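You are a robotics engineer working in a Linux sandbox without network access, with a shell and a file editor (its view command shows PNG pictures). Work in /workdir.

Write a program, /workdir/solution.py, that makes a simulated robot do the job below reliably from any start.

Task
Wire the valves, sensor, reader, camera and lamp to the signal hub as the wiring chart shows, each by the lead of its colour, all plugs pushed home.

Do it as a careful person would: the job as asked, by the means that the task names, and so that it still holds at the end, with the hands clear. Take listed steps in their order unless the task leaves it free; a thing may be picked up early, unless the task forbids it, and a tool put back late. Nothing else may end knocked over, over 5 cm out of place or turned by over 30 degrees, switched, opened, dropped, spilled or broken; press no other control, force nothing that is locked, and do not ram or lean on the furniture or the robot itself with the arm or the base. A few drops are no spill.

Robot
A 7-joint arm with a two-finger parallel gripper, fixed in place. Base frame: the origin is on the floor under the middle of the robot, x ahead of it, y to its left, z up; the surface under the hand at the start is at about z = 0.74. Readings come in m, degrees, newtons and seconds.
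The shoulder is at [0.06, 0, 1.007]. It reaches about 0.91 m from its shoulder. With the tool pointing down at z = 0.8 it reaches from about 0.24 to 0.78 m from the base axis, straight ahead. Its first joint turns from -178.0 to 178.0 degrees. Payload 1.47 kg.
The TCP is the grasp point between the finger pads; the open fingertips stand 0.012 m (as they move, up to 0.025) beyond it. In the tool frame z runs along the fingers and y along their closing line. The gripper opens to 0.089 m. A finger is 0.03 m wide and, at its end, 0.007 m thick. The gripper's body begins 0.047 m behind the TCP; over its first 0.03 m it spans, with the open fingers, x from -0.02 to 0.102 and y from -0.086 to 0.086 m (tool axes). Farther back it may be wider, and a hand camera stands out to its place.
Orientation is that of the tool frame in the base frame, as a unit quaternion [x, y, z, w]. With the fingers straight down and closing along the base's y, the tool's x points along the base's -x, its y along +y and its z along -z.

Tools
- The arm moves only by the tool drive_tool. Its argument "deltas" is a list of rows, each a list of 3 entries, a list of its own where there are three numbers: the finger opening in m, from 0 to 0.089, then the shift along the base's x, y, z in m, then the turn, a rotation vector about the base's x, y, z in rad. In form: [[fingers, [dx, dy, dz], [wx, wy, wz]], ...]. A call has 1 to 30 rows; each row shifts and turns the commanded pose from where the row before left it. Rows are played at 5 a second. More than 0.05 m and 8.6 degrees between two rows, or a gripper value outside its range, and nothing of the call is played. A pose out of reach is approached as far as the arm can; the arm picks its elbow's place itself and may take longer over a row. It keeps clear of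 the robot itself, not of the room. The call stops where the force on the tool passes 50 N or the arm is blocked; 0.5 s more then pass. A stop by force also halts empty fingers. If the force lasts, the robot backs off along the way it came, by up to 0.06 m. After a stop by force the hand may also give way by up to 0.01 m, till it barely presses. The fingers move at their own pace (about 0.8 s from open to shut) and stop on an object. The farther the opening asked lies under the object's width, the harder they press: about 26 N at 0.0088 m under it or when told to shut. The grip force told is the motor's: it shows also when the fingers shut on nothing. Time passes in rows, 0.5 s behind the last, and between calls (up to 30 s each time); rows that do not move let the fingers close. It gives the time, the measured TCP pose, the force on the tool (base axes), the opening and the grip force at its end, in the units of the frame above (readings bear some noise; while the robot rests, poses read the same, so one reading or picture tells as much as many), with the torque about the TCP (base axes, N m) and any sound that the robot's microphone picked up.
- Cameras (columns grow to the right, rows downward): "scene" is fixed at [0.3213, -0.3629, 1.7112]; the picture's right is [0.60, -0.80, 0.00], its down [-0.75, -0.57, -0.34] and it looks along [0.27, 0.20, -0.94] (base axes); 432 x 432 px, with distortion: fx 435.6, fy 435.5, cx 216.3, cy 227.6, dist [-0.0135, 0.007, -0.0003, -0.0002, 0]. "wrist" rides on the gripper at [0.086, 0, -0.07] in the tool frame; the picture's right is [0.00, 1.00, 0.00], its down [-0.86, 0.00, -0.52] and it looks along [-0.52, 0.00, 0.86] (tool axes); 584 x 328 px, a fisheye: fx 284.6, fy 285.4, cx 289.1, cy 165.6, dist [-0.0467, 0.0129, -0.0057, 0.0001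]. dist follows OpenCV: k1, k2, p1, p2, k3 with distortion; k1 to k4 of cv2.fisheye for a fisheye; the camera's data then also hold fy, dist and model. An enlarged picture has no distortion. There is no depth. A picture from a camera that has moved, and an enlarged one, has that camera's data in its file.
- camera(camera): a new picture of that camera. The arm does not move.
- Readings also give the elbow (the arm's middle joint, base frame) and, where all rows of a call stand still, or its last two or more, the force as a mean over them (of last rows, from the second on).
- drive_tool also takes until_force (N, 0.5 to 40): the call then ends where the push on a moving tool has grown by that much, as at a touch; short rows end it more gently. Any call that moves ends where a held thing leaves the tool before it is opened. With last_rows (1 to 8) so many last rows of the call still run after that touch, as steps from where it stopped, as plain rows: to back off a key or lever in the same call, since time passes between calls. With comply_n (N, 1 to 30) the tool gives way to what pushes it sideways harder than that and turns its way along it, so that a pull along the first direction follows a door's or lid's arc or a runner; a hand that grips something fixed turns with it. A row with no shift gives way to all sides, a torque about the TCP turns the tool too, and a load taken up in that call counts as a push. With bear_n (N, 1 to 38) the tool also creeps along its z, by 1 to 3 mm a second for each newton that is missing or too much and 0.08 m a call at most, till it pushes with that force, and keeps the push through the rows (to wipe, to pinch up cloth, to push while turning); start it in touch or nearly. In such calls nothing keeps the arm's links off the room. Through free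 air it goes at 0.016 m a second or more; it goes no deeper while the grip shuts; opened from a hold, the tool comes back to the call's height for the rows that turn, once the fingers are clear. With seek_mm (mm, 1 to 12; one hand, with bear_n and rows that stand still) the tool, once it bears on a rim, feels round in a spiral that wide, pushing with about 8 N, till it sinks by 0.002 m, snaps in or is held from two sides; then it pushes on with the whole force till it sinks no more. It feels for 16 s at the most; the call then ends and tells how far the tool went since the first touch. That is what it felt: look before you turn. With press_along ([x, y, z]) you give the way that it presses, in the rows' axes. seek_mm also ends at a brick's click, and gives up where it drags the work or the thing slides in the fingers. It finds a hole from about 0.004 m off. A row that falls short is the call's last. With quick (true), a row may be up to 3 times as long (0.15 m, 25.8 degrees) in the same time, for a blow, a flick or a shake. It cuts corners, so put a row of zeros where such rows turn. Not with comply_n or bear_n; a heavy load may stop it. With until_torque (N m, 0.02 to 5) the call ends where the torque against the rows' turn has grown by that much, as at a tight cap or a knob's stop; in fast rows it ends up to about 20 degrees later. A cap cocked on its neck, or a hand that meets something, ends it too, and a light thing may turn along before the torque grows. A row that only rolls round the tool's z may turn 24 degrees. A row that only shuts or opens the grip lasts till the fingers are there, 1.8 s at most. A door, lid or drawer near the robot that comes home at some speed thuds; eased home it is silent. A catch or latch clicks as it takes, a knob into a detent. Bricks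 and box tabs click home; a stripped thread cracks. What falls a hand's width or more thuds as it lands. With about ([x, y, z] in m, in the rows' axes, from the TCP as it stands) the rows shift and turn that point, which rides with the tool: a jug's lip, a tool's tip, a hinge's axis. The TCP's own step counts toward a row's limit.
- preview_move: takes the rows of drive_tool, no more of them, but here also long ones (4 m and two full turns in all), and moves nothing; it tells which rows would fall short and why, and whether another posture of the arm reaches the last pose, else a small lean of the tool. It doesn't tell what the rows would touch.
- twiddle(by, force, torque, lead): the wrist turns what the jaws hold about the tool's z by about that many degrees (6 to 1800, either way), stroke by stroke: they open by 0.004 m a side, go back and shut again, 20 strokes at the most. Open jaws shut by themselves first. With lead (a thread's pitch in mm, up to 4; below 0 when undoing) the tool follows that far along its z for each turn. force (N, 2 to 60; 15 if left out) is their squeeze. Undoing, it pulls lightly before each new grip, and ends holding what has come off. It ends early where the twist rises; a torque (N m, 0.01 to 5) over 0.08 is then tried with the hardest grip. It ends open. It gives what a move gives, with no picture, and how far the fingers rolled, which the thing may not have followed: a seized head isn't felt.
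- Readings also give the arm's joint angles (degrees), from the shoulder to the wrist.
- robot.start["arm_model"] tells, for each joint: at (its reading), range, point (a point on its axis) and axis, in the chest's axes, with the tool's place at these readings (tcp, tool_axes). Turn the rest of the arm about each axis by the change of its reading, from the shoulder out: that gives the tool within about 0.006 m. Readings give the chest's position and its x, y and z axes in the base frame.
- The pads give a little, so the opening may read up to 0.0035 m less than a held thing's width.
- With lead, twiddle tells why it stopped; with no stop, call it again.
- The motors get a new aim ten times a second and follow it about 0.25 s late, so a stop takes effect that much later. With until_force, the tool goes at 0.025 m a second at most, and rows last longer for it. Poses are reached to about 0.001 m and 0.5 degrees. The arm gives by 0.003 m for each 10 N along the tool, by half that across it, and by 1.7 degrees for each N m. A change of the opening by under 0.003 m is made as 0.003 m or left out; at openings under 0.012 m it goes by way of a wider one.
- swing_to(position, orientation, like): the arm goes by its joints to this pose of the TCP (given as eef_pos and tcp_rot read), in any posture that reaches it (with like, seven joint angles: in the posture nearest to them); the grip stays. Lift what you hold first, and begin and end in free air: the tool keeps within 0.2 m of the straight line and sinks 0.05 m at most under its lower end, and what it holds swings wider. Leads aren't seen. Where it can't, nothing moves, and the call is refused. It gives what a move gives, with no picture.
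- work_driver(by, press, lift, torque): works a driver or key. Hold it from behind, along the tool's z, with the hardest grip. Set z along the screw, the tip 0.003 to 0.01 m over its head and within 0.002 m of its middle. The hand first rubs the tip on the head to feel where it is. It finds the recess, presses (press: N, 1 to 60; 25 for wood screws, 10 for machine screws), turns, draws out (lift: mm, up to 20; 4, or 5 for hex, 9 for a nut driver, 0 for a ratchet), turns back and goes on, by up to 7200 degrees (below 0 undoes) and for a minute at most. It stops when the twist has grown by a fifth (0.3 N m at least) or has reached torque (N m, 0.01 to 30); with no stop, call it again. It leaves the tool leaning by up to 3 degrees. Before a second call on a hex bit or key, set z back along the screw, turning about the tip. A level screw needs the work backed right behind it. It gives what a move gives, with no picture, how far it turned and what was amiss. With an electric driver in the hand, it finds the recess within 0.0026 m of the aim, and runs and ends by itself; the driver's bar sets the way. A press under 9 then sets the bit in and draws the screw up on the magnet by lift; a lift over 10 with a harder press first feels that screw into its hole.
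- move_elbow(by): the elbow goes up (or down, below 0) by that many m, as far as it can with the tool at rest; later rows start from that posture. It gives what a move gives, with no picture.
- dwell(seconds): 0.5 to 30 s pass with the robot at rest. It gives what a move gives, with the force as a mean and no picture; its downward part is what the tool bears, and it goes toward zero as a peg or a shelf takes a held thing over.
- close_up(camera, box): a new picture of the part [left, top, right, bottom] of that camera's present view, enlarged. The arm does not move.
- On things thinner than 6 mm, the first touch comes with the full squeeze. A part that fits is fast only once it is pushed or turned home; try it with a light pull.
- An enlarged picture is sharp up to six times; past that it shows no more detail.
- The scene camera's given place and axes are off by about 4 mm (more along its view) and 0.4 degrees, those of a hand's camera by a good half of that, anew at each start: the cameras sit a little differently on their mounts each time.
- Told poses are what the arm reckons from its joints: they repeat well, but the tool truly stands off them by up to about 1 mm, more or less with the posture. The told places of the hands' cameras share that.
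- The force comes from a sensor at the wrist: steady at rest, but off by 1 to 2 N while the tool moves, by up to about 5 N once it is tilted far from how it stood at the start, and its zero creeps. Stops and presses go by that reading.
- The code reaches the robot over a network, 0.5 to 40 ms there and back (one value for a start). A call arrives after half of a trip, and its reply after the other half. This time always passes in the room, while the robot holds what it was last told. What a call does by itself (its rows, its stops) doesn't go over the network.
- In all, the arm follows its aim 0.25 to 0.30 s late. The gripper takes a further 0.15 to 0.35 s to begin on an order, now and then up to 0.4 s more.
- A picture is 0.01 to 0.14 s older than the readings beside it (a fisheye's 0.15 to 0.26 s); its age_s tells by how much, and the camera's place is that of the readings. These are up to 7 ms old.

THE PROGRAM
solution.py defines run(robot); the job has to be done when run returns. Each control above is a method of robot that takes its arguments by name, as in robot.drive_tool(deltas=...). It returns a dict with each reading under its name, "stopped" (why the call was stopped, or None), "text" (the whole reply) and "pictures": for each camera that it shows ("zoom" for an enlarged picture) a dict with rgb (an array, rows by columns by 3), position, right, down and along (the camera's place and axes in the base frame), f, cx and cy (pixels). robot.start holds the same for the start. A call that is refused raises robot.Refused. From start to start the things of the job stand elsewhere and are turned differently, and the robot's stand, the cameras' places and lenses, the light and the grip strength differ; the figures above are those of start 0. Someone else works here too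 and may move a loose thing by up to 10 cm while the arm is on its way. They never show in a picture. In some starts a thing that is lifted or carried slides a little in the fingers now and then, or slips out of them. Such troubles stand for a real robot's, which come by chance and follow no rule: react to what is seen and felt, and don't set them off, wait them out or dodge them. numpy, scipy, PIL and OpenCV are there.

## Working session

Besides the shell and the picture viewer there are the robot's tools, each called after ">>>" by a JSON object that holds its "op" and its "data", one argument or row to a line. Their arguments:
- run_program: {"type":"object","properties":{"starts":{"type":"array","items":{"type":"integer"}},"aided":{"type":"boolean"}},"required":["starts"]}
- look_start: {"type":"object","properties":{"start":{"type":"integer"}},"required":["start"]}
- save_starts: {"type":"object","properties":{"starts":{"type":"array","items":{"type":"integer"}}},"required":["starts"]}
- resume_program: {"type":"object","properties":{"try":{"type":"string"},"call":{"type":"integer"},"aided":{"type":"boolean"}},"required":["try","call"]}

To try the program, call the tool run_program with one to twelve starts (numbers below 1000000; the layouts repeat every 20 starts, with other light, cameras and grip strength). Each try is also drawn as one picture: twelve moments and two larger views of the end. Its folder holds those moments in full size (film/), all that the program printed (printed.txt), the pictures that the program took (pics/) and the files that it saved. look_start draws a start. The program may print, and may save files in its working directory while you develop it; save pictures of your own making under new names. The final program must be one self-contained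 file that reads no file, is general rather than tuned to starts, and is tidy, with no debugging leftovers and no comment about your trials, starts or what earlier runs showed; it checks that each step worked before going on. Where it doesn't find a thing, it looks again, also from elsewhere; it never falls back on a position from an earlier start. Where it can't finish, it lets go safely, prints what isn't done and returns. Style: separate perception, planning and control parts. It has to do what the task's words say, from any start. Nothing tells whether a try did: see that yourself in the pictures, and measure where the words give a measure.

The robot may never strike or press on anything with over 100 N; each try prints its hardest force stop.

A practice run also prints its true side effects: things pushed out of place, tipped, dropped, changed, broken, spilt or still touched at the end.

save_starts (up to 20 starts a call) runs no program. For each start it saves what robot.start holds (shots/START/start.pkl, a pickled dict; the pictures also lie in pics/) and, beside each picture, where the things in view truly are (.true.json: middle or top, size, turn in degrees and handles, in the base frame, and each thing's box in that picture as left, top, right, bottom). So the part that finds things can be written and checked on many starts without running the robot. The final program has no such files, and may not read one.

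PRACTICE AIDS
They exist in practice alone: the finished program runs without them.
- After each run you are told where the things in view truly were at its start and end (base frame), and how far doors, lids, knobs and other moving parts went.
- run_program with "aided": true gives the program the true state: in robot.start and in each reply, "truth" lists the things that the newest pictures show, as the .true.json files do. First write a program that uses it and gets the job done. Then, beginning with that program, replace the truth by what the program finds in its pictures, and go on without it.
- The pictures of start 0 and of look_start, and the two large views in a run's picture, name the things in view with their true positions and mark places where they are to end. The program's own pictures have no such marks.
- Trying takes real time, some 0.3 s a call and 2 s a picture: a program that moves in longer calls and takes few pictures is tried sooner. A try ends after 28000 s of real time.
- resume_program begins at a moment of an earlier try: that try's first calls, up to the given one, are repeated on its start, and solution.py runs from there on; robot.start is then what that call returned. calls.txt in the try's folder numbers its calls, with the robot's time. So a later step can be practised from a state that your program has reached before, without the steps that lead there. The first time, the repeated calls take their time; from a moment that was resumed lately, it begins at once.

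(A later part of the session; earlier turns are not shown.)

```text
                                                                                                                                                                                                                                                                                                                                                                                                                                                                                                                                                                                                                                                                                                                                                                                                                                                                                                                                                                                                                                                                                                                                                                                                                                                                                                                                                                                                                                                                                                                                                            
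END 1787 s real

start 129: the program ran to its end; ended at 928 s after 495 calls; force stops 0; side effects: none; picture: runs/020_start129/film.png
truly, at the start (base frame, m): red lead middle [0.481, 0.08, 0.744]; red plug middle [0.598, 0.053, 0.747], turned -111.0 degrees; red plug middle [0.58, 0.024, 0.747], turned -109.0 degrees; blue lead middle [0.484, 0.121, 0.744]; blue plug middle [0.578, 0.181, 0.747], turned -77.0 degrees; blue plug middle [0.609, 0.129, 0.747], turned -76.0 degrees; yellow lead middle [0.484, -0.034, 0.743]; yellow plug middle [0.605, -0.023, 0.747], turned -97.0 degrees; yellow plug middle [0.598, -0.074, 0.747], turned -97.0 degrees; black lead middle [0.509, -0.172, 0.743]; black plug middle [0.615, -0.12, 0.747], turned -75.0 degrees; black plug middle [0.628, -0.17, 0.747], turned -77.0 degrees; green lead middle [0.522, -0.428, 0.743]; green plug middle [0.621, -0.363, 0.747], turned -69.0 degrees; green plug middle [0.64, -0.411, 0.747], turned -69.0 degrees; purple lead middle [0.485, -0.239, 0.744]
truly, at the end (base frame, m): red lead middle [0.614, 0.064, 0.764]; red plug middle [0.693, 0.202, 0.78], turned -89.0 degrees; red plug middle [0.693, -0.035, 0.78], turned -90.0 degrees; blue lead middle [0.598, 0.08, 0.768]; blue plug middle [0.693, 0.158, 0.781], turned -90.0 degrees; blue plug middle [0.693, 0.006, 0.781], turned -91.0 degrees; yellow lead middle [0.585, 0.005, 0.759]; yellow plug middle [0.695, 0.083, 0.78], turned -90.0 degrees; yellow plug middle [0.695, -0.075, 0.78], turned -90.0 degrees; black lead middle [0.584, -0.193, 0.762]; black plug middle [0.693, -0.115, 0.78], turned -89.0 degrees; black plug middle [0.693, -0.265, 0.78], turned -90.0 degrees; green lead middle [0.598, -0.272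, 0.765]; green plug middle [0.693, -0.155, 0.781], turned -90.0 degrees; green plug middle [0.693, -0.401, 0.78], turned -91.0 degrees; purple lead middle [0.584, -0.275, 0.762]
ug[pic491, (709.5,157.9,781.8 y0.0 p0.0 r0.0), blue] = [(709.8,157.9,781.7 y0.2 p0.5 r0.2), 0.9463] cpu0.3
  plug_at = (709.8,157.9,779.3 y0.2 p0.5 r0.2) cpu0.4
  examine = (709.8,157.9,779.3 y0.2 p0.5 r0.2) cpu0.4
  check = True cpu0.4
> check [red, D] [1998s]
> examine [red, D] [1998s]
> plug_at [red, D] [1998s]
    #492 drive_tool 4 {} 2.0s t=924.9 (705.3,201.5,920.7 y-0.2 p-1.8 r0.1) F[-1.49 -0.61  0.16] o22.8 j[ 50  71 -85  57  72  95 173] 
    #493 close_up 0 {'box': [236, 43, 340, 147]} 2.4s TRUE (693,202,780 y1 t90) (693,-35,780 y0 t90)
  fit_seated_plug[pic493, (709.5,201.8,782.0 y0.0 p0.0 r0.0), red] = [(709.7,201.8,781.8 y0.8 p0.6 r0.1), 0.8774] cpu0.3
  plug_at = (709.7,201.8,779.3 y0.8 p0.6 r0.1) cpu0.4
  examine = (709.7,201.8,779.3 y0.8 p0.6 r0.1) cpu0.4
  check = True cpu0.4
  audit = True cpu5.0
All plugs are home.
    #494 drive_tool 11 {} 3.9s t=928.1 (440.4,0.6,1029.6 y-0.0 p-20.1 r0.1) F[-1.5 -0.5  0.2] o22.8 j[ 102   69 -131  139   60   84  132] 
                                                                                                                                                                                                                                                                                                                                                                                                                                                                                                                                                                                                                                                                                                                                                                                                                                                                                                                                                                                                                                                                                                                                                                                                                                                                                      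                                                                                                                                                                                                                                                                      
END 2007 s real

start 130: the program ran to its end; ended at 928 s after 500 calls; force stops 0; side effects: none; picture: runs/020_start130/film.png
truly, at the start (base frame, m): red lead middle [0.52, 0.08, 0.743]; red plug middle [0.637, 0.095, 0.747], turned -95.0 degrees; red plug middle [0.632, 0.043, 0.747], turned -95.0 degrees; blue lead middle [0.497, 0.239, 0.743]; blue plug middle [0.614, 0.217, 0.747], turned -114.0 degrees; blue plug middle [0.593, 0.169, 0.747], turned -114.0 degrees; yellow lead middle [0.513, -0.027, 0.743]; yellow plug middle [0.631, 0.001, 0.747], turned -89.0 degrees; yellow plug middle [0.631, -0.051, 0.747], turned -89.0 degrees; black lead middle [0.485, -0.11, 0.743]; black plug middle [0.603, -0.103, 0.747], turned -100.0 degrees; black plug middle [0.595, -0.155, 0.747], turned -100.0 degrees; green lead middle [0.494, -0.347, 0.743]; green plug middle [0.613, -0.349, 0.747], turned -104.0 degrees; green plug middle [0.6, -0.4, 0.747], turned -104.0 degrees; purple lead middle [0.537, -0.212, 0.743]
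truly, at the end (base frame, m): red lead middle [0.596, 0.084, 0.763]; red plug middle [0.693, 0.202, 0.78], turned -90.0 degrees; red plug middle [0.693, -0.034, 0.78], turned -91.0 degrees; blue lead middle [0.584, 0.081, 0.762]; blue plug middle [0.693, 0.158, 0.78], turned -90.0 degrees; blue plug middle [0.693, 0.005, 0.78], turned -90.0 degrees; yellow lead middle [0.585, 0.005, 0.76]; yellow plug middle [0.695, 0.083, 0.78], turned -90.0 degrees; yellow plug middle [0.695, -0.075, 0.78], turned -90.0 degrees; black lead middle [0.583, -0.19, 0.761]; black plug middle [0.693, -0.115, 0.78], turned -89.0 degrees; black plug middle [0.693, -0.265, 0.78], turned -91.0 degrees; green lead middle [0.597, -0.276, 0.767]; green plug middle [0.693, -0.155, 0.78], turned -90.0 degrees; green plug middle [0.693, -0.401, 0.78], turned -90.0 degrees; purple lead middle [0.583, -0.262, 0.76]
6, (710.0,157.5,781.1 y0.0 p0.0 r0.0), blue] = [(710.3,157.6,781.1 y-0.1 p0.1 r0.2), 0.9874] cpu0.3
  plug_at = (710.3,157.6,779.3 y-0.1 p0.1 r0.2) cpu0.4
  examine = (710.3,157.6,779.3 y-0.1 p0.1 r0.2) cpu0.4
  check = True cpu0.4
> check [red, D] [1797s]
> examine [red, D] [1797s]
> plug_at [red, D] [1797s]
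    #497 drive_tool 4 {} 2.1s t=924.8 (705.1,202.7,919.5 y-0.0 p-1.9 r0.2) F[-0.15 -0.07 -1.3 ] o22.7 j[ 50  74 -92  57  78  98 172] 
    #498 close_up 0 {'box': [234, 46, 338, 150]} 2.8s TRUE (693,202,780 y0 t90) (693,-34,780 y-1 t89)
  fit_seated_plug[pic498, (710.0,201.5,781.1 y0.0 p0.0 r0.0), red] = [(710.3,201.8,781.1 y0.3 p-0.1 r0.1), 0.8758] cpu0.3
  plug_at = (710.3,201.8,779.3 y0.3 p-0.1 r0.1) cpu0.4
  examine = (710.3,201.8,779.3 y0.3 p-0.1 r0.1) cpu0.4
  check = True cpu0.4
  audit = True cpu4.9
All plugs are home.
    #499 drive_tool 11 {} 6.4s t=928.0 (439.9,-0.4,1028.3 y0.2 p-20.2 r-0.0) F[ 0.1  0.1 -1.7] o22.7 j[  96   76 -131  138   65   92  129] 
                                                                                                                                                                                                                                                                                                                                                                                                                                                                                                                                                                                                                                                                                                                                                                                                                                                                                                                                                                                                                                                                                                                                                                                                                                                                                                                                                                                                                                                                                                                                                            
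END 1808 s real

start 134: the program ran to its end; ended at 1346 s after 715 calls; force stops 0; side effects: none; picture: runs/020_start134/film.png
truly, at the start (base frame, m): red lead middle [0.457, 0.093, 0.743]; red plug middle [0.571, 0.125, 0.747], turned -87.0 degrees; red plug middle [0.574, 0.073, 0.747], turned -87.0 degrees; blue lead middle [0.497, 0.203, 0.743]; blue plug middle [0.594, 0.272, 0.747], turned -67.0 degrees; blue plug middle [0.614, 0.224, 0.747], turned -67.0 degrees; yellow lead middle [0.534, 0.032, 0.743]; yellow plug middle [0.651, 0.067, 0.747], turned -88.0 degrees; yellow plug middle [0.652, 0.015, 0.747], turned -88.0 degrees; black lead middle [0.502, -0.112, 0.743]; black plug middle [0.616, -0.081, 0.747], turned -87.0 degrees; black plug middle [0.618, -0.133, 0.747], turned -87.0 degrees; green lead middle [0.468, -0.277, 0.743]; green plug middle [0.585, -0.282, 0.747], turned -103.0 degrees; green plug middle [0.575, -0.327, 0.747], turned -111.0 degrees; purple lead middle [0.548, -0.204, 0.743]
truly, at the end (base frame, m): red lead middle [0.483, 0.164, 0.743]; red plug middle [0.588, 0.213, 0.747], turned -76.0 degrees; red plug middle [0.602, 0.17, 0.747], turned -79.0 degrees; blue lead middle [0.505, 0.252, 0.743]; blue plug middle [0.589, 0.333, 0.747], turned -60.0 degrees; blue plug middle [0.62, 0.289, 0.747], turned -61.0 degrees; yellow lead middle [0.534, 0.033, 0.743]; yellow plug middle [0.651, 0.066, 0.747], turned -88.0 degrees; yellow plug middle [0.652, 0.015, 0.747], turned -88.0 degrees; black lead middle [0.583, -0.14, 0.761]; black plug middle [0.693, -0.065, 0.78], turned -89.0 degrees; black plug middle [0.693, -0.215, 0.78], turned -91.0 degrees; green lead middle [0.547, -0.159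, 0.754]; green plug middle [0.693, -0.105, 0.78], turned -90.0 degrees; green plug middle [0.542, -0.323, 0.748], turned -172.0 degrees; purple lead middle [0.583, -0.212, 0.759]
 r0.1) F[ 0.1  0.4 -0.2] o14.0 j[-86  49  71 108 -60  64 -88] 
Traceback (most recent call last):
  File "solution.py", line 2135, in run
    try: _run(_Robot(robot))
         ~~~~^^^^^^^^^^^^^^^
  File "solution.py", line 2033, in run
    Wiring(hand, rail, leads).run()
    ~~~~~~~~~~~~~~~~~~~~~~~~~~~~~^^
  File "solution.py", line 2095, in g
    try: r = f(*a, **k)
             ~^^^^^^^^^
  File "solution.py", line 2021, in run
    self.work_round(number * SETBACKS_PER_ROUND)
    ~~~~~~~~~~~~~~~^^^^^^^^^^^^^^^^^^^^^^^^^^^^^
  File "solution.py", line 2095, in g
    try: r = f(*a, **k)
             ~^^^^^^^^^
  File "solution.py", line 2017, in work_round
    attempt(self.advance, patience)
    ~~~~~~~^^^^^^^^^^^^^^^^^^^^^^^^
  File "solution.py", line 184, in attempt
    return step(*arguments)
  File "solution.py", line 2115, in _adv
    if _N[0] > _LIMIT: raise SystemError('time limit')
                       ^^^^^^^^^^^^^^^^^^^^^^^^^^^^^^^
SystemError: time limit
                                                                                                                                                                                                                                                                                                                                                                                                                                                                                                                                                                                                                                                                                                                                                                                                                                                                                                                                                                                                                                                                                                                                                                                                                                                                                     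                                                                                                                                                                                                                                                                       
END 2519 s real

start 138: the program ran to its end; ended at 849 s after 471 calls; force stops 0; side effects: none; picture: runs/020_start138/film.png
truly, at the start (base frame, m): red lead middle [0.495, 0.013, 0.743]; red plug middle [0.608, 0.048, 0.747], turned -86.0 degrees; red plug middle [0.612, -0.004, 0.747], turned -86.0 degrees; blue lead middle [0.533, 0.122, 0.743]; blue plug middle [0.649, 0.143, 0.747], turned -92.0 degrees; blue plug middle [0.647, 0.091, 0.747], turned -92.0 degrees; yellow lead middle [0.512, -0.06, 0.743]; yellow plug middle [0.631, -0.041, 0.747], turned -93.0 degrees; yellow plug middle [0.628, -0.092, 0.747], turned -93.0 degrees; black lead middle [0.497, -0.166, 0.743]; black plug middle [0.615, -0.165, 0.747], turned -102.0 degrees; black plug middle [0.604, -0.215, 0.747], turned -102.0 degrees; green lead middle [0.493, -0.458, 0.743]; green plug middle [0.588, -0.387, 0.747], turned -66.0 degrees; green plug middle [0.609, -0.435, 0.747], turned -66.0 degrees; purple lead middle [0.514, -0.311, 0.743]
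truly, at the end (base frame, m): red lead middle [0.596, 0.033, 0.763]; red plug middle [0.693, 0.152, 0.78], turned -90.0 degrees; red plug middle [0.693, -0.085, 0.78], turned -90.0 degrees; blue lead middle [0.584, 0.031, 0.762]; blue plug middle [0.693, 0.108, 0.78], turned -90.0 degrees; blue plug middle [0.693, -0.045, 0.78], turned -90.0 degrees; yellow lead middle [0.585, -0.045, 0.76]; yellow plug middle [0.695, 0.033, 0.78], turned -90.0 degrees; yellow plug middle [0.695, -0.125, 0.78], turned -90.0 degrees; black lead middle [0.584, -0.24, 0.761]; black plug middle [0.693, -0.165, 0.78], turned -90.0 degrees; black plug middle [0.693, -0.315, 0.78], turned -91.0 degrees; green lead middle [0.597, -0.326, 0.766]; green plug middle [0.693, -0.205, 0.78], turned -90.0 degrees; green plug middle [0.693, -0.451, 0.78], turned -90.0 degrees; purple lead middle [0.583, -0.312, 0.76]
[pic467, (710.1,107.6,782.0 y0.0 p0.0 r0.0), blue] = [(710.4,107.5,781.9 y0.1 p0.1 r0.3), 0.9162] cpu0.3
  plug_at = (710.4,107.5,780.3 y0.1 p0.1 r0.3) cpu0.4
  examine = (710.4,107.5,780.3 y0.1 p0.1 r0.3) cpu0.4
  check = True cpu0.4
> check [red, D] [1739s]
> examine [red, D] [1739s]
> plug_at [red, D] [1739s]
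    #468 drive_tool 4 {} 1.6s t=845.6 (705.1,152.5,919.6 y0.2 p-1.8 r0.3) F[ 0.18 -0.11  0.05] o22.9 j[ 50  64 -78  64  62  89 168] 
    #469 close_up 0 {'box': [235, 47, 337, 149]} 2.1s TRUE (693,152,780 y0 t90) (693,-85,780 y0 t89)
  fit_seated_plug[pic469, (710.0,151.5,782.4 y0.0 p0.0 r0.0), red] = [(710.3,151.8,782.3 y0.3 p0.3 r-0.1), 0.8755] cpu0.3
  plug_at = (710.3,151.8,780.3 y0.3 p0.3 r-0.1) cpu0.4
  examine = (710.3,151.8,780.3 y0.3 p0.3 r-0.1) cpu0.4
  check = True cpu0.4
  audit = True cpu5.2
All plugs are home.
    #470 drive_tool 10 {} 2.5s t=848.6 (439.5,0.6,1029.2 y0.2 p-20.2 r-0.0) F[ 0.2  0.  -0.2] o22.9 j[ 109   63 -132  140   55   77  136] 
                                                                                                                                                                                                                                                                                                                                                                                                                                                                                                                                                                                                                                                                                                                                                                                                                                                                                                                                                                                                                                                                                                                                                                                                                                                                                                                                                                                                                                                                                                                                                            
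END 1746 s real
```

```bash
cd /workdir/dev; python over.py 020_start107 | cut -c1-230; python over.py 020_start134 | cut -c1-230
```

```text
===== 020_start107
 ~ ~ ~ SCAN AUDIT
#31 179s bluD* [612,141,746 y12] t0.10 TOW(633,239 y23)
#47 254s bluH1* [645,95,746 y18] t0.10 TOW(648,195 y30)
#63 318s redD* ~ [613,11,746 y-36] t0.10 TOW(648,105 y-22)
#81 393s redH2* [594,-38,746 y-31] t0.10 TOW(633,61 y-17)
#97 458s greD* ~ [652,-448,746 y-27] t0.10 TOW(604,-494 y-36)
#115 526s greH5* [672,-402,746 y-22] t0.10 TOW(649,-450 y-29)
#131 586s purD* [666,-333,746 y0] hang-purple0.4 t0.10 TOW(664,-401 y-8)
#147 644s purH6* [673,-292,746 y-2] t0.10 TOW(648,-357 y-11)
#163 706s yelD [670,-87,746 y7] g0.35 t0.10 IN <snap> -0.1/9
#189 798s yelH3 [677,-143,746 y-24] g0.17 t0.10 IN <snap> 0.2/10
#216 877s redH2 [636,60,746 y-9] g0.17 t0.10 IN <snap> -0.1/9
#245 992s bluD* [605,219,746 y55] t0.10 TOW(588,243 y58)
#261 1042s redD [683,117,746 y28] g0.34 t0.10 IN <snap> -0.7/8
#288 1143s bluH1 [640,192,746 y59] hang-red1.0 g0.22 t0.13 IN <snap> 0.0/9
#320 1280s bluD [579,218,746 y74] g0.35 t0.11 IN <snap> -0.6/9
#348 1385s blaD [658,-229,746 y2] g0.34 t0.10 IN <snap> -0.6/10
#379 1485s blaH4 [655,-174,746 y20] g0.20 t0.10 IN <snap> -0.1/9
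#409 1580s purH6 [654,-362,746 y-21] hang-purple1.0 g1.31 t0.26 IN <snap> 0.2/10
#435 1676s purD [660,-404,746 y-19] hang-purple0.3 g0.78 t0.10 IN <snap> 0.1/9
#461 1775s greH5 [662,-479,746 y-47] g0.17 t0.10 IN <snap> 0.1/9
#488 1919s greD ~ [604,-498,746 y-68] g- t0.10 TOW(604,-483 y-67)
#506 1988s greD [607,-490,746 y-69] g- t0.11 TOW(619,-490 y-68)
#522 2033s greD [619,-491,746 y-68] g- t0.20 TOW(619,-481 y-68)
#538 2076s greD [621,-482,746 y-66] g- t0.28 TOW(634,-492 y-65)
#554 2116s greD [634,-493,746 y-66] g- t0.18 TOW(634,-483 y-66)
#570 2161s greD [632,-482,746 y-66] g- t0.37 TOW(634,-492 y-66)
#586 2204s greD [633,-492,746 y-66] g- t0.52 TOW(649,-497 y-64)
#602 2244s greD [644,-482,746 y-64] g- t0.40 TOW(649,-492 y-64) back
#619 2294s greD ~ ~ [648,-488,746 y-62] g0.76 t0.47 IN ~ !a pose is out of reach. ~
#638 2370s greD ~ ~ [647,-486,748 y-61] g1.02 t0.56 IN ~ !a pose is out of reach. ~
#657 2451s greD ~ ~ [648,-487,746 y-60] g1.33 t0.65 IN ~ !a pose is out of reach. AUDIT ~ 0.0/0 0.0/0 0.2/9 -0.2/10 0.4/10 0.0/9 -0.8/9 0.2/9 0.1/9 0.0/10 0.0/9 -0.5/9 -0.3/9
Traceback (most recent call last):
SystemError: time limit
END 2569 s real
===== 020_start134
 ~ ~ ~ SCAN AUDIT
#30 170s blaH4* [632,-80 y2] t0.10 TOW(633,-59 y5)
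#46 231s blaD* [634,-132 y2] t0.10 TOW(648,-103 y6)
#62 290s greD* [589,-333 y-21] t0.10 TOW(573,-371 y-26)
#78 349s greH5* [600,-285 y-12] t0.10 TOW(588,-322 y-17)
#94 411s bluD* [608,278 y22] t0.10 TOW(603,340 y30)
#110 461s bluH1* [629,229 y21] t0.10 TOW(633,296 y29)
#126 517s redD* [587,125 y2] t0.10 TOW(603,216 y14)
#142 573s redH2* [590,73 y-1] t0.20 TOW(618,172 y10)
#158 632s purD [679,-230 y-3] hang-purple0.4 hang-black0.4 g1.08 t0.25 IN back <snap> 0.1/10
#186 726s purH6 [679,-177 y5] hang-purple0.3 g0.72 t0.15 IN <snap> -0.1/10
#212 808s blaD [648,-102 y6] g0.36 t0.12 IN <snap> -1.0/9
#239 908s blaH4 [636,-52 y37] g0.26 t0.14 IN <snap> -0.4/9
#266 1000s greH5 [588,-323 y-22] g0.18 t0.10 IN <snap> -0.1/8
#293 1116s greD ~ [560,-351 y-67] g- t0.11 TOW(588,-356 y-64)
#311 1180s greD [588,-355 y-65] g- t0.16 TOW(603,-366 y-64)
#327 1234s greD [602,-365 y-66] g- t0.20 TOW(588,-370 y-68)
#343 1283s greD [587,-370 y-71] g- t0.34 TOW(573,-370 y-73)
#359 1335s greD [572,-369 y-75] g- t0.22 TOW(558,-359 y-76)
#375 1383s greD [558,-359 y-77] g- t0.22 TOW(543,-349 y-78)
#391 1435s greD [542,-349 y-80] g- t0.24 TOW(543,-339 y-79)
#407 1487s greD [542,-339 y-80] g- t0.21 TOW(543,-349 y-80)
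#423 1538s greD [542,-349 y-81] g- t0.46 TOW(543,-339 y-80)
#439 1588s greD [542,-339 y-81] g- t0.36 TOW(543,-349 y-81) back
#456 1662s greD [542,-349 y-81] g- t0.53 TOW(543,-339 y-81)
#472 1719s greD [543,-339 y-81] g- t0.70 TOW(543,-349 y-81)
#488 1773s greD [541,-349 y-82] g- t0.81 TOW(543,-339 y-81) back
#505 1854s greD [542,-339 y-81] g- t0.88 TOW(543,-349 y-81)
#521 1916s greD [542,-349 y-82] g- t1.05 TOW(543,-339 y-82)
#537 1970s greD [542,-339 y-82] g- t1.00 TOW(543,-349 y-82) back
#554 2026s greD [543,-350 y-82] g- t1.23 TOW(543,-340 y-82)
#570 2069s greD [543,-340 y-82] g- t1.35 TOW(543,-350 y-82)
#586 2114s greD [542,-349 y-83] g- t1.45 TOW(543,-339 y-82) back
#603 2170s greD [543,-339 y-82] g- t1.48 TOW(543,-349 y-82) back
#620 2226s greD [543,-348 y-82] g- t1.61 TOW(543,-338 y-82)
#636 2269s greD [542,-337 y-82] g- t1.71 TOW(543,-352 y-83)
#652 2317s greD [542,-353 y-83] g- t1.39 TOW(543,-343 y-83)
#668 2370s greD [543,-343 y-83] g- t1.93 TOW(558,-358 y-81)
#684 2417s greD [557,-358 y-81] g- t1.05 TOW(543,-348 y-83)
#700 2465s greD [542,-349 y-83] g- t2.15 TOW(543,-339 y-83) back
Traceback (most recent call last):
SystemError: time limit
END 2519 s real
```

```bash
cd /workdir/dev && for s in 113 119 120 121 123 124 126 129 130 138; do python over.py 020_start$s | grep -E "=====|red|gre|!|seek|hang|UNP" | grep -v "t0.10 TOW" | cut -c1-130; done
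```

```text
===== 020_start113
#30 178s redD* ~ [588,185,746 y-0] t0.18 TOW(621,361 y20)
#48 284s redH2* [589,126,746 y-21] t0.20 TOW(636,307 y3)
#129 594s bluH1 [677,211,746 y4] hang-yellow0.1 g0.34 t0.10 IN <snap> 0.3/9
#186 786s redH2 [648,320,746 y44] g0.17 t0.10 IN <snap> 0.2/8
#212 894s redD ~ [603,353,746 y66] g0.34 t0.10 IN <snap> ~ -0.2/9
#273 1139s purH6 ~ [626,-130,746 y19] hang-purple0.1 g0.47 t0.10 IN <snap> 0.2/10
#361 1440s greH5 [640,-266,746 y-14] g0.17 t0.10 IN <snap> -0.1/9
#388 1555s greD ~ [622,-316,746 y-53] g0.34 t0.10 IN <snap> ~ -0.4/10 AUDIT -0.4/10 0.5/10 -0.3/10 0.5/10 0.1/9 -0.8/9 0.5/9 0.2/9
===== 020_start119
#199 743s purD [647,-165 y6] hang-purple0.3 g0.96 t0.10 IN ~ <snap> 0.0/10
#228 832s purH6 [642,-109 y22] hang-purple0.2 g0.54 t0.10 IN <snap> 0.0/10
#310 1118s greH5 [632,-274 y-3] g0.18 t0.11 IN <snap> -0.1/9
#337 1217s greD ~ [616,-295 y-45] g0.42 t0.13 IN ~ <snap> -0.5/10
#367 1334s redH2 [647,216 y-1] g0.17 t0.10 IN <snap> -0.1/8
#393 1422s redD ~ [646,259 y38] g0.34 t0.10 IN <snap> -0.3/9
===== 020_start120
#63 323s redD* ~ [612,41 y-16] hang-red1.0 t0.25 TOW(649,160 y-0) back
#212 905s greH5 [661,-361 y15] g0.17 t0.10 IN <snap> -0.1/9
#239 1017s greD [659,-396 y-43] g0.34 t0.10 IN <snap> -0.5/10
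#319 1312s redH2 [650,116 y-3] g0.17 t0.10 IN <snap> -0.1/9
#346 1405s redD [648,162 y42] g0.34 t0.10 IN <snap> -0.1/10
===== 020_start121
#301 1159s greH5 [617,-366,746 y8] g0.17 t0.10 IN <snap> 0.0/8
#328 1269s greD [605,-390,752 y-47] g0.36 t0.15 IN seek <snap> -0.3/10
#361 1419s redH2 [617,124,746 y15] g0.17 t0.10 IN <snap> 0.0/8
#387 1518s redD [599,172,746 y56] g0.34 t0.10 IN <snap> -0.1/9
===== 020_start123
#125 576s purH6 [681,-168,746 y-9] hang-purple0.5 hang-black0.4 g0.99 t0.31 IN <snap> 0.1/10
#229 965s greH5 [653,-312,746 y-6] g0.17 t0.10 IN <snap> 0.2/8
#255 1068s greD [645,-366,746 y-49] g0.34 t0.10 IN <snap> -0.1/10
#338 1338s redH2 [620,166,746 y-5] g0.17 t0.10 IN <snap> 0.0/8
#367 1424s redD [617,214,746 y50] g0.36 t0.10 IN <snap> -0.3/9
===== 020_start124
#234 910s greH5 [618,-416 y-1] g0.17 t0.10 IN <snap> -0.1/8
#261 1013s greD [604,-442,754 y-48] g0.20 t0.10 IN seek touch <snap> -0.6/10
#365 1404s redH2 [676,114 y39] g0.25 t0.16 IN <snap> -0.1/9
#393 1515s redD [642,130 y47] g0.34 t0.10 IN <snap> -0.2/9
===== 020_start126
#132 562s purH6 [663,-188 y1] hang-purple0.3 g0.69 t0.10 IN <snap> -0.2/10
#158 639s purD [665,-242 y-6] hang-purple0.2 g0.67 t0.10 IN ~ <snap> 0.1/10
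#244 921s greH5 [644,-310 y4] g0.17 t0.10 IN <snap> -0.2/10
#271 1022s greD [634,-343 y-43] g0.34 t0.10 IN <snap> -0.4/10
#354 1331s redH2 [635,163 y-13] g0.17 t0.10 IN <snap> -0.2/9
#380 1412s redD ~ [646,211 y42] g0.34 t0.10 IN <snap> -0.4/10
===== 020_start129
#169 754s purD ~ [608,-292 y-12] hang-purple0.3 g0.86 t0.10 IN <snap> 0.2/10
#278 1159s greH5 [637,-356 y20] g0.17 t0.10 IN <snap> -0.2/8
#304 1264s greD [635,-389 y-39] g0.34 t0.10 IN <snap> -0.4/10
#337 1383s redH2 ~ [637,113 y-11] g0.17 t0.10 IN <snap> -0.2/10
#389 1574s redD [687,173 y29] g0.34 t0.10 IN <snap> -0.5/8
===== 020_start130
#148 577s purD [650,-263,746 y-11] hang-purple0.2 g0.64 t0.16 IN <snap> 0.2/10
#174 665s purH6 [674,-209,746 y10] hang-purple0.2 g0.50 t0.10 IN <snap> 0.0/10
#256 942s greH5 [635,-373,746 y-15] g0.23 t0.12 IN <snap> 0.0/9
#282 1051s greD [609,-405,746 y-51] g0.36 t0.11 IN <snap> -0.5/10
#364 1324s redH2 [650,122,746 y7] g0.17 t0.10 IN <snap> -0.1/9
#390 1411s redD [645,166,746 y44] g0.34 t0.10 IN <snap> -0.2/9
===== 020_start138
#79 354s redH2* [629,-3 y2] t0.11 TOW(650,72 y11)
#127 543s purD [647,-339 y-1] hang-purple0.2 g0.65 t0.10 IN <snap> 0.1/10
#232 890s greH5 [591,-413 y16] g0.17 t0.10 IN <snap> -0.4/9
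#259 991s greD [584,-436 y-53] g0.34 t0.10 IN <snap> -0.5/10
#340 1289s redH2 [650,71 y10] g0.17 t0.10 IN <snap> -0.2/9
#366 1370s redD [634,116 y46] g0.34 t0.10 IN <snap> -0.3/8
```

```bash
cd /workdir && wc -l src/*.py && cat src/00_head.py src/50_plan.py
```

```text
  288 src/00_head.py
  107 src/10_view.py
  151 src/20_rail.py
   99 src/30_chart.py
  265 src/40_plugs.py
  218 src/50_plan.py
  224 src/55_order.py
  153 src/60_hand.py
  151 src/62_look.py
  183 src/65_handle.py
  198 src/70_job.py
 2037 total
"""Wire the devices on the rail to the signal hub as the wiring chart shows.

Perception   finds the sockets, calibrates the hand camera on them, reads the chart and fits a
             model of a plug to its outline, on the table and between the fingers.
Planning     picks the order of the leads, a grip that is clear of everything, and the arm's posture.
Control      moves the hand, takes a plug and pushes it home by force.
The job at the end of the file ties the three together and checks each step.

Lengths are in metres, angles in degrees. Poses are 4 x 4 matrices. A plug's frame lies in the middle
of its body's front face and a socket's frame in the middle of its mouth; both have x along the
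way in and z up.
"""
import contextlib
import functools
import itertools
from dataclasses import dataclass, field

import cv2
import numpy as np
from scipy import ndimage
from scipy.optimize import linear_sum_assignment
from scipy.spatial.transform import Rotation
from scipy.special import ndtr

# ======================================================================================
# The parts
# ======================================================================================

TABLE_GUESS = 0.74
SOCKET_HEIGHT = 0.040
HUB_PITCH = 0.040
HUB_PLACES = (2.5 - np.arange(6)) * HUB_PITCH
HOUSING_HEIGHT = 0.082
BAND_HEIGHT = 0.0183

BODY_LENGTH = 0.032
BODY_HEIGHT = 0.015
BODY_ROUNDING = 0.003
BOOT_LENGTH = 0.011
BOOT_RADII = (0.00475, 0.00285)
PLUG_LENGTH = BODY_LENGTH + BOOT_LENGTH
CORD_RADIUS = 0.002
CORD_LEG = 0.17
SAME_PLUG = 0.013

FINGER_REACH = 0.0245
FINGER_HALF_WIDTH = 0.015
WIDE_OPEN = 0.089

HUES = {"red": 357.0, "yellow": 48.0, "green": 138.0, "blue": 221.0, "purple": 268.0}
COLOURS = (*HUES, "black")


@dataclass(frozen=True)
class PlugKind:
    """A kind of plug: the mouth of its socket, the width of its body, the length of its tip."""
    mouth: tuple
    width: float
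    tip: float
    keyed: bool


PLUG_KINDS = (
    PlugKind((0.0065, 0.0065), 0.015, 0.0095, False),
    PlugKind((0.0045, 0.0045), 0.015, 0.0140, False),
    PlugKind((0.0134, 0.0057), 0.019, 0.0090, True),
    PlugKind((0.0131, 0.0092), 0.019, 0.0130, True),
)


@dataclass(eq=False)
class Socket:
    """A socket: whether a plug is in it, whether that was seen to be home, and what it has taken to fill it."""
    pose: np.ndarray
    kind: PlugKind
    name: str = "a socket"
    filled: bool = False
    home: bool = False
    setbacks: int = 0
    tows: int = 0
    unplugs: int = 0
    grips: list = field(default_factory=list)

    def gap(self, plug):
        """How far a plug stands out."""
        return -(invert(self.pose) @ plug)[0, 3]


@dataclass(eq=False)
class Lead:
    """A row of the chart, and where its loose plugs were last seen. Its sockets are listed from left to right.
    beneath holds the colours of the cords that it lay on at first, leap how far it is to go to get across them."""
    colour: str
    sockets: list
    last_seen: list = field(default_factory=list)
    beneath: set = field(default_factory=set)
    leap: float = 0.0

    @property
    def kind(self):
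        return self.sockets[0].kind

    @property
    def open_sockets(self):
        return [socket for socket in self.sockets if not socket.filled]

    @property
    def missing(self):
        return max(len(self.open_sockets) - len(self.last_seen), 0)

    def nearest(self, plug):
        return min(self.last_seen, key=lambda old: apart(old, plug), default=None)

    def is_new(self, plug):
        return all(apart(old, plug) > 2 * SAME_PLUG for old in self.last_seen)

    def note(self, found):
        """Keep the loose plugs that were just seen, each in place of the nearest that was seen before."""
        def offset(old):
            return min((apart(old, new) for new in found), default=np.inf)

        others = sorted((old for old in self.last_seen if offset(old) > SAME_PLUG), key=offset, reverse=True)
        self.last_seen = (found + others)[:len(self.open_sockets)]

    def forget(self, plug):
        self.last_seen = [old for old in self.last_seen if old is not self.nearest(plug)]


@dataclass(eq=False)
class Step:
    """A loose plug, the socket that it is meant for, and the stretch along the rail in which it should wait.
    A keyed plug may lie on its narrow side."""
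    lead: Lead
    plug: np.ndarray
    socket: Socket
    lane: tuple = (-np.inf, np.inf)
    on_side: bool = False

    @property
    def width(self):
        return BODY_HEIGHT if self.on_side else self.lead.kind.width


@dataclass
class Rail:
    """The row of housings. Its frame lies in their common front face, at the middle of the hub."""
    pose: np.ndarray
    hub: list
    devices: list

    @property
    def sockets(self):
        return self.hub + self.devices

    @property
    def table(self):
        return self.pose[2, 3] - SOCKET_HEIGHT

    @property
    def yaw(self):
        return yaw_of(self.pose)

    @property
    def ends(self):
        places = [self.along(socket.pose) for socket in self.sockets]
        return min(places) - 0.035, max(places) + 0.035

    def along(self, pose):
        """How far to the left of the hub's middle a pose lies."""
        return (invert(self.pose) @ pose)[1, 3]

    def lying(self, plug):
        """The pose of a plug that lies flat on the table under this one."""
        return level((*plug[:2, 3], self.table + BODY_HEIGHT / 2), yaw_of(plug))


class Trouble(Exception):
    """A step did not work."""


def attempt(step, *arguments):
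    """Do a step. Gives its result, or None after telling what went wrong; a fit may also fail on an odd picture."""
    try:
        return step(*arguments)
    except (Trouble, ValueError, cv2.error) as trouble:
        print(f"Setback: {trouble}.")
        return None


# ======================================================================================
# Geometry
# ======================================================================================

def frame(position=(0.0, 0.0, 0.0), rotation=np.eye(3)):
    pose = np.eye(4)
    pose[:3, :3], pose[:3, 3] = rotation, position
    return pose


def shift(x=0.0, y=0.0, z=0.0):
    return frame((x, y, z))


def turn(axis, degrees):
    return frame(rotation=Rotation.from_euler(axis, degrees, degrees=True).as_matrix())


def nudge(vector):
    """The pose of a shift and a rotation vector in radians."""
    return frame(vector[:3], cv2.Rodrigues(np.array(vector[3:], float))[0])


def invert(pose):
    return frame(-pose[:3, :3].T @ pose[:3, 3], pose[:3, :3].T)


def apply(pose, points):
    return np.asarray(points, float) @ pose[:3, :3].T + pose[:3, 3]


def rotation_between(start, end):
    """The rotation vector, in base axes and radians, that turns one pose into the other."""
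    return Rotation.from_matrix(end[:3, :3] @ start[:3, :3].T).as_rotvec()


def distance(a, b):
    return float(np.linalg.norm(a[:3, 3] - b[:3, 3]))


def apart(plug, other):
    """The distance between the middles of two plugs' bodies."""
    return distance(plug @ shift(-BODY_LENGTH / 2), other @ shift(-BODY_LENGTH / 2))


def yaw_of(pose):
    return bearing(pose[:, 0])


def bearing(point):
    return float(np.degrees(np.arctan2(point[1], point[0])))


def level(position, yaw):
    return frame(position) @ turn("z", yaw)


def leaning(lean):
    """The tool in a level frame: fingers down, camera behind, the wrist leaning back."""
    return turn("y", 180.0 - lean)


def flattened(pose):
    return level(pose[:3, 3], yaw_of(pose))


def wrapped(degrees):
    return (degrees + 180) % 360 - 180


def joint_twists(model, chest, angles):
    """How the hand is nudged, in the base frame, by a radian of each joint: the columns of a matrix."""
    link, twists = chest, []
    for point, axis, change in zip(model["point"], np.array(model["axis"]), np.radians(np.subtract(angles, model["at"]))):
        direction = link[:3, :3] @ axis
        twists.append([*np.cross(apply(link, point), direction), *direction])
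        link = link @ nudge([*point, *axis * change]) @ frame(np.negative(point))
    return np.array(twists).T


def robust_step(values, slopes, misses, tolerance, noise, trust=1.0):
    """The step for values, each expected within 1 of zero, that makes up for the misses best.
    Misses that stay beyond the tolerance count little."""
    step = np.zeros(len(values))
    for _ in range(6):
        weights = trust / (1 + ((misses - slopes @ step) / tolerance) ** 2) / noise ** 2
        normal = slopes.T @ (slopes * weights[:, None]) + np.eye(len(values))
        step = np.linalg.solve(normal, slopes.T @ (weights * misses) - values)
    return step


def grid(*axes):
    return np.stack(np.meshgrid(*axes, indexing="ij"), -1).reshape(-1, len(axes))


def block(low, high, step):
    return grid(*[np.linspace(a, b, int(np.ceil((b - a) / step)) + 1) for a, b in zip(low, high)])


# ======================================================================================
# Planning: postures and grips
# ======================================================================================

SHOULDER = (0.06, 0.0, 1.007)
WRIST_BEHIND = 0.247
WRIST_ASIDE = 0.076
LONGEST_STRETCH = 0.632
ELBOW_RIGHT = (-85, 65, 85, 120, -80, 55, -130)
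ELBOW_LEFT = (85, 65, -85, 120, 80, 55, 130)
TWIST_LIMIT = 27.0
OVER_TABLE = 0.0018
OVER_CORDS = 0.0048
HALF_WAY_UP = 0.009
HANGING = 0.011
BEST_LEAN = 17.0
BODY_GRIPS = (0.0195, 0.025, 0.030, 0.035)
TOW_GRIPS = (0.004, 0.012, 0.020, 0.028, 0.037, 0.049, 0.055)
GAPS = (0.006, 0.0035, 0.0018)
RELEASE_GAP = 0.008
SEARCHED_SPACE = ((-0.085, 0.025, 0.002), (-0.032, 0.0321, 0.001), (0.002, 0.045, 0.002))


@dataclass
class Grip:
    """The tool's pose around a plug, the opening to come down with, the thickness that the fingers
    should shut on, and how bad the choice is."""
    tool: np.ndarray
    opening: float
    thickness: float
    cost: float

    @property
    def on_boot(self):
        return self.thickness < BODY_HEIGHT


@functools.cache
def gripper_points(opening):
    """Points that fill the gripper, in the tool's frame."""
    inner = opening / 2
    half = np.vstack([
        block((-FINGER_HALF_WIDTH, inner, 0.016), (FINGER_HALF_WIDTH, inner + 0.007, FINGER_REACH), 0.005),
        block((-FINGER_HALF_WIDTH, inner, -0.015), (FINGER_HALF_WIDTH, inner + 0.012, 0.016), 0.007),
        block((-0.012, inner, -0.030), (0.012, inner + 0.026, -0.015), 0.013),
        block((-0.020, 0.0, -0.047), (0.020, 0.065, -0.030), 0.02),
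        block((-0.028, 0.0, -0.120), (0.028, 0.050, -0.047), 0.028),
        block((-0.058, 0.0, -0.120), (-0.030, 0.018, -0.080), 0.02),
        block((0.070, 0.0, -0.100), (0.107, 0.045, -0.067), 0.04)])
    return np.vstack([half, half * [1, -1, 1]])


def plug_boxes(pose, width):
    """A plug as obstacles, each a frame with a low and a high corner."""
    half, boot = BODY_HEIGHT / 2, BOOT_RADII[0] - 0.001
    return [(pose, (-BODY_LENGTH, -width / 2, -half), (0.0, width / 2, half)),
            (pose, (-PLUG_LENGTH, -boot, -boot), (-BODY_LENGTH, boot, boot))]


def rail_boxes(rail, but=None):
    """The housings, what may stand on the devices, the chart behind them and the plugs that are in."""
    floor = rail.pose @ shift(z=-SOCKET_HEIGHT)
    low, high = rail.ends
    boxes = [(floor, (0.0, low - 0.02, 0.0), (0.2, high + 0.02, HOUSING_HEIGHT)),
             (floor, (0.065, low, 0.0), (0.3, high, 0.2))]
    boxes += [(socket.pose, (0.008, -0.035, 0.0), (0.1, 0.035, 0.125)) for socket in rail.devices]
    for socket in rail.sockets:
        if socket.filled and socket is not but:
            boxes += plug_boxes(socket.pose, socket.kind.width)
    return boxes


def least_distance(points, boxes):
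    """How near points come to the obstacles, below zero where they are inside one."""
    least, middle = np.inf, frame(points.mean(0))
    for pose, low, high in boxes:
        if distance(pose, middle) < 0.15 + np.linalg.norm(np.subtract(high, low)):
            local = apply(invert(pose), points)
            least = min(least, np.maximum(low - local, local - high).max(1).min())
    return least


def clearance(tool, opening, boxes):
    return least_distance(apply(tool, gripper_points(round(opening, 4))), boxes)


def in_reach(tool, spare=0.0):
    """Whether the wrist gets to its place for a pose with the elbow still bent."""
    x, y, z = apply(invert(tool @ shift(z=-WRIST_BEHIND)), SHOULDER)
    return np.hypot(np.hypot(x, y) - WRIST_ASIDE, z) + spare < LONGEST_STRETCH


def steepest(pose_for, least_lean):
    """The pose with the least lean that is well in reach."""
    poses = [pose_for(lean) for lean in np.arange(least_lean, 50.0, 1.0)]
    return next((pose for pose in poses if in_reach(pose, 0.016)), poses[-1])


def room_to_turn(posture, tools):
    """How many degrees the last joint has to spare at the worst of these poses."""
    twists = [wrapped(bearing(tool[:3, 3]) - yaw_of(tool @ turn("z", 90)) + 90) for tool in tools]
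    return TWIST_LIMIT + (min(twists) if posture is ELBOW_RIGHT else -max(twists))


def choose_posture(tools, present):
    """The side for the elbow that leaves the last joint room for all these poses."""
    if present is not None and room_to_turn(present, tools) > 5:
        return present
    return max((ELBOW_RIGHT, ELBOW_LEFT), key=lambda posture: room_to_turn(posture, tools))


def tool_around(plug, floor, back, lean, side=0.0):
    """The tool with its fingertips on both sides of a plug, their middle this far back from its front,
    their lowest corner no lower than floor."""
    underside = apply(plug, [-min(back, BODY_LENGTH), 0, 0])[2] - BODY_HEIGHT / 2
    height = max(floor, underside + 0.0005) + FINGER_HALF_WIDTH * np.sin(np.radians(lean)) - plug[2, 3]
    return flattened(plug) @ shift(-back, side, height) @ leaning(lean) @ shift(z=-FINGER_REACH)


def contact_share(tool, plug):
    """How much of the flat of the plug's side the pads cover."""
    flat = BODY_HEIGHT / 2 - BODY_ROUNDING
    side = block((BODY_ROUNDING - BODY_LENGTH, 0, -flat), (-BODY_ROUNDING, 0, flat), 0.001)
    local = apply(invert(tool) @ plug, side)
    return float(np.mean((np.abs(local[:, 0]) < FINGER_HALF_WIDTH) & (local[:, 2] < FINGER_REACH - 0.001)))


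def thickness_at(back, width):
    """What the fingers shut on when their middle is this far back from a plug's front."""
    on_boot = back - FINGER_HALF_WIDTH - BODY_LENGTH
    return width if on_boot < 0 else 2 * float(np.interp(on_boot, (0, BOOT_LENGTH), BOOT_RADII))


def seated_grip(plug, lead):
    """The grip on a plug that is in a socket."""
    tool = tool_around(plug, plug[2, 3] - BODY_HEIGHT / 2 + OVER_TABLE, 0.021, BEST_LEAN)
    return Grip(tool, lead.kind.width + RELEASE_GAP, lead.kind.width, 0.0)


class Surroundings:
    """A step's plug and what is around it: solid things as boxes, cords as clutter in the maps."""

    def __init__(self, step, rail, boxes, maps):
        self.step, self.plug, self.lead, self.rail, self.boxes = step, step.plug, step.lead, rail, boxes
        ground = level((*self.plug[:2, 3], rail.table), yaw_of(self.plug))
        points = grid(*(np.arange(*span) for span in SEARCHED_SPACE))
        x, y, z = points.T
        parts = np.array_split(apply(ground, points), 4)
        clutter = {colour: np.concatenate([clutter_at(maps, part, [colour]) for part in parts]) for colour in COLOURS}
        own_half_width = np.where(x > -BODY_LENGTH - 0.004, self.lead.kind.width / 2, 0.005)
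        clutter[self.lead.colour] *= np.abs(y) > own_half_width + 0.003
        above = (x > -0.055) & (x < 0.0) & (np.abs(y) < self.lead.kind.width / 2 + 0.013) & (z > HANGING)
        self.hanging = {colour: min(amount[above].sum() / 40, 1.0) for colour, amount in clutter.items()}
        clutter = np.max(list(clutter.values()), axis=0)
        self.points, self.clutter = points[clutter > 0.1], clutter[clutter > 0.1]

    def cords(self, back, lean, right, left):
        """How much cord lies on the table, and how much hangs above it, where the fingers come down
        between right and left of the plug's axis; each from 0 to 1."""
        x, y, z = self.points.T
        off_middle = np.abs(x + back + z * np.tan(np.radians(lean)))
        swept = (off_middle < FINGER_HALF_WIDTH + 0.002) & (y > -right) & (y < left)
        return (min(self.clutter[swept & (z < 0.003)].sum() / 12, 1.0),
                min(self.clutter[swept & (z > HANGING)].sum() / 40, 1.0))

    def roofed(self, grip):
        """Whether something hangs over the plug ahead of the fingers, so that it cannot be lifted where it lies."""
        x, y, z = self.points.T
        ahead = apply(invert(flattened(self.plug)) @ grip.tool, (-FINGER_HALF_WIDTH, 0.0, FINGER_REACH))[0]
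        roof = (x > ahead) & (x < self.lead.kind.tip) & (np.abs(y) < self.step.width / 2) & (z > BODY_HEIGHT + 0.004)
        return self.clutter[roof].sum() > 30

    def grips(self, back, lean):
        """The ways to come down around the plug at one place and lean. What was tried before costs more."""
        thickness = thickness_at(back, self.step.width)
        heights = (HALF_WAY_UP,) if self.step.on_side and thickness == BODY_HEIGHT else (OVER_TABLE, OVER_CORDS)
        for left, right, height in itertools.product(GAPS, GAPS, heights):
            tool = tool_around(self.plug, self.rail.table + height, back, lean, (left - right) / 2)
            opening = thickness + left + right
            room = clearance(tool, opening, self.boxes)
            if room > 0.0 and in_reach(tool):
                lying, hanging = self.cords(back, lean, *(thickness / 2 + gap + 0.007 for gap in (right, left)))
                tried = sum(np.exp(-distance(tool, grip.tool) / 0.01) for grip in self.step.socket.grips)
                cost = (0.0005 / min(left, right, room + 0.0005) + 0.0001 / max(left, right) + 1.5 * hanging
                        + (0.8 if height == OVER_TABLE else 0.1) * lying + 0.5 * tried)
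                yield Grip(tool, opening, thickness, cost)


def plan_grip(around):
    """The best grip by which a plug can be taken and pushed into its socket, or None."""
    plug, socket, grips = around.plug, around.step.socket, []
    fixed = rail_boxes(around.rail, but=socket)
    for back, lean in itertools.product(BODY_GRIPS, (5, 10, 15, 20, 25)):
        tool = tool_around(plug, around.rail.table + OVER_TABLE, back, lean)
        seated = socket.pose @ invert(plug) @ tool
        if (not in_reach(seated) or room_to_turn(choose_posture([tool, seated], None), [tool, seated]) < 0
                or clearance(seated, around.lead.kind.width + RELEASE_GAP, fixed) < 0.002):
            continue
        for grip in around.grips(back, lean):
            share = contact_share(grip.tool, plug)
            grip.cost += 1.2 * max(0.5 - share, 0.0) + 0.015 * abs(lean - BEST_LEAN)
            if share > 0.15:
                grips.append(grip)
    return min(grips, key=lambda grip: grip.cost, default=None)


def plan_tow(around):
    """The best grip for dragging a plug out into the open, by its body or its boot, or None."""
    grips = []
    for back, lean in itertools.product(TOW_GRIPS, (0, 7, 14)):
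        for grip in around.grips(back, lean):
            corner = apply(grip.tool, (-FINGER_HALF_WIDTH, 0.0, FINGER_REACH))[2] - around.plug[2, 3]
            grip.cost += 0.15 + 60 * max(corner + 0.002, 0.0) if grip.on_boot else 0.0
            if grip.on_boot or contact_share(grip.tool, around.plug) > 0.12:
                grips.append(grip)
    return min(grips, key=lambda grip: grip.cost, default=None)
```

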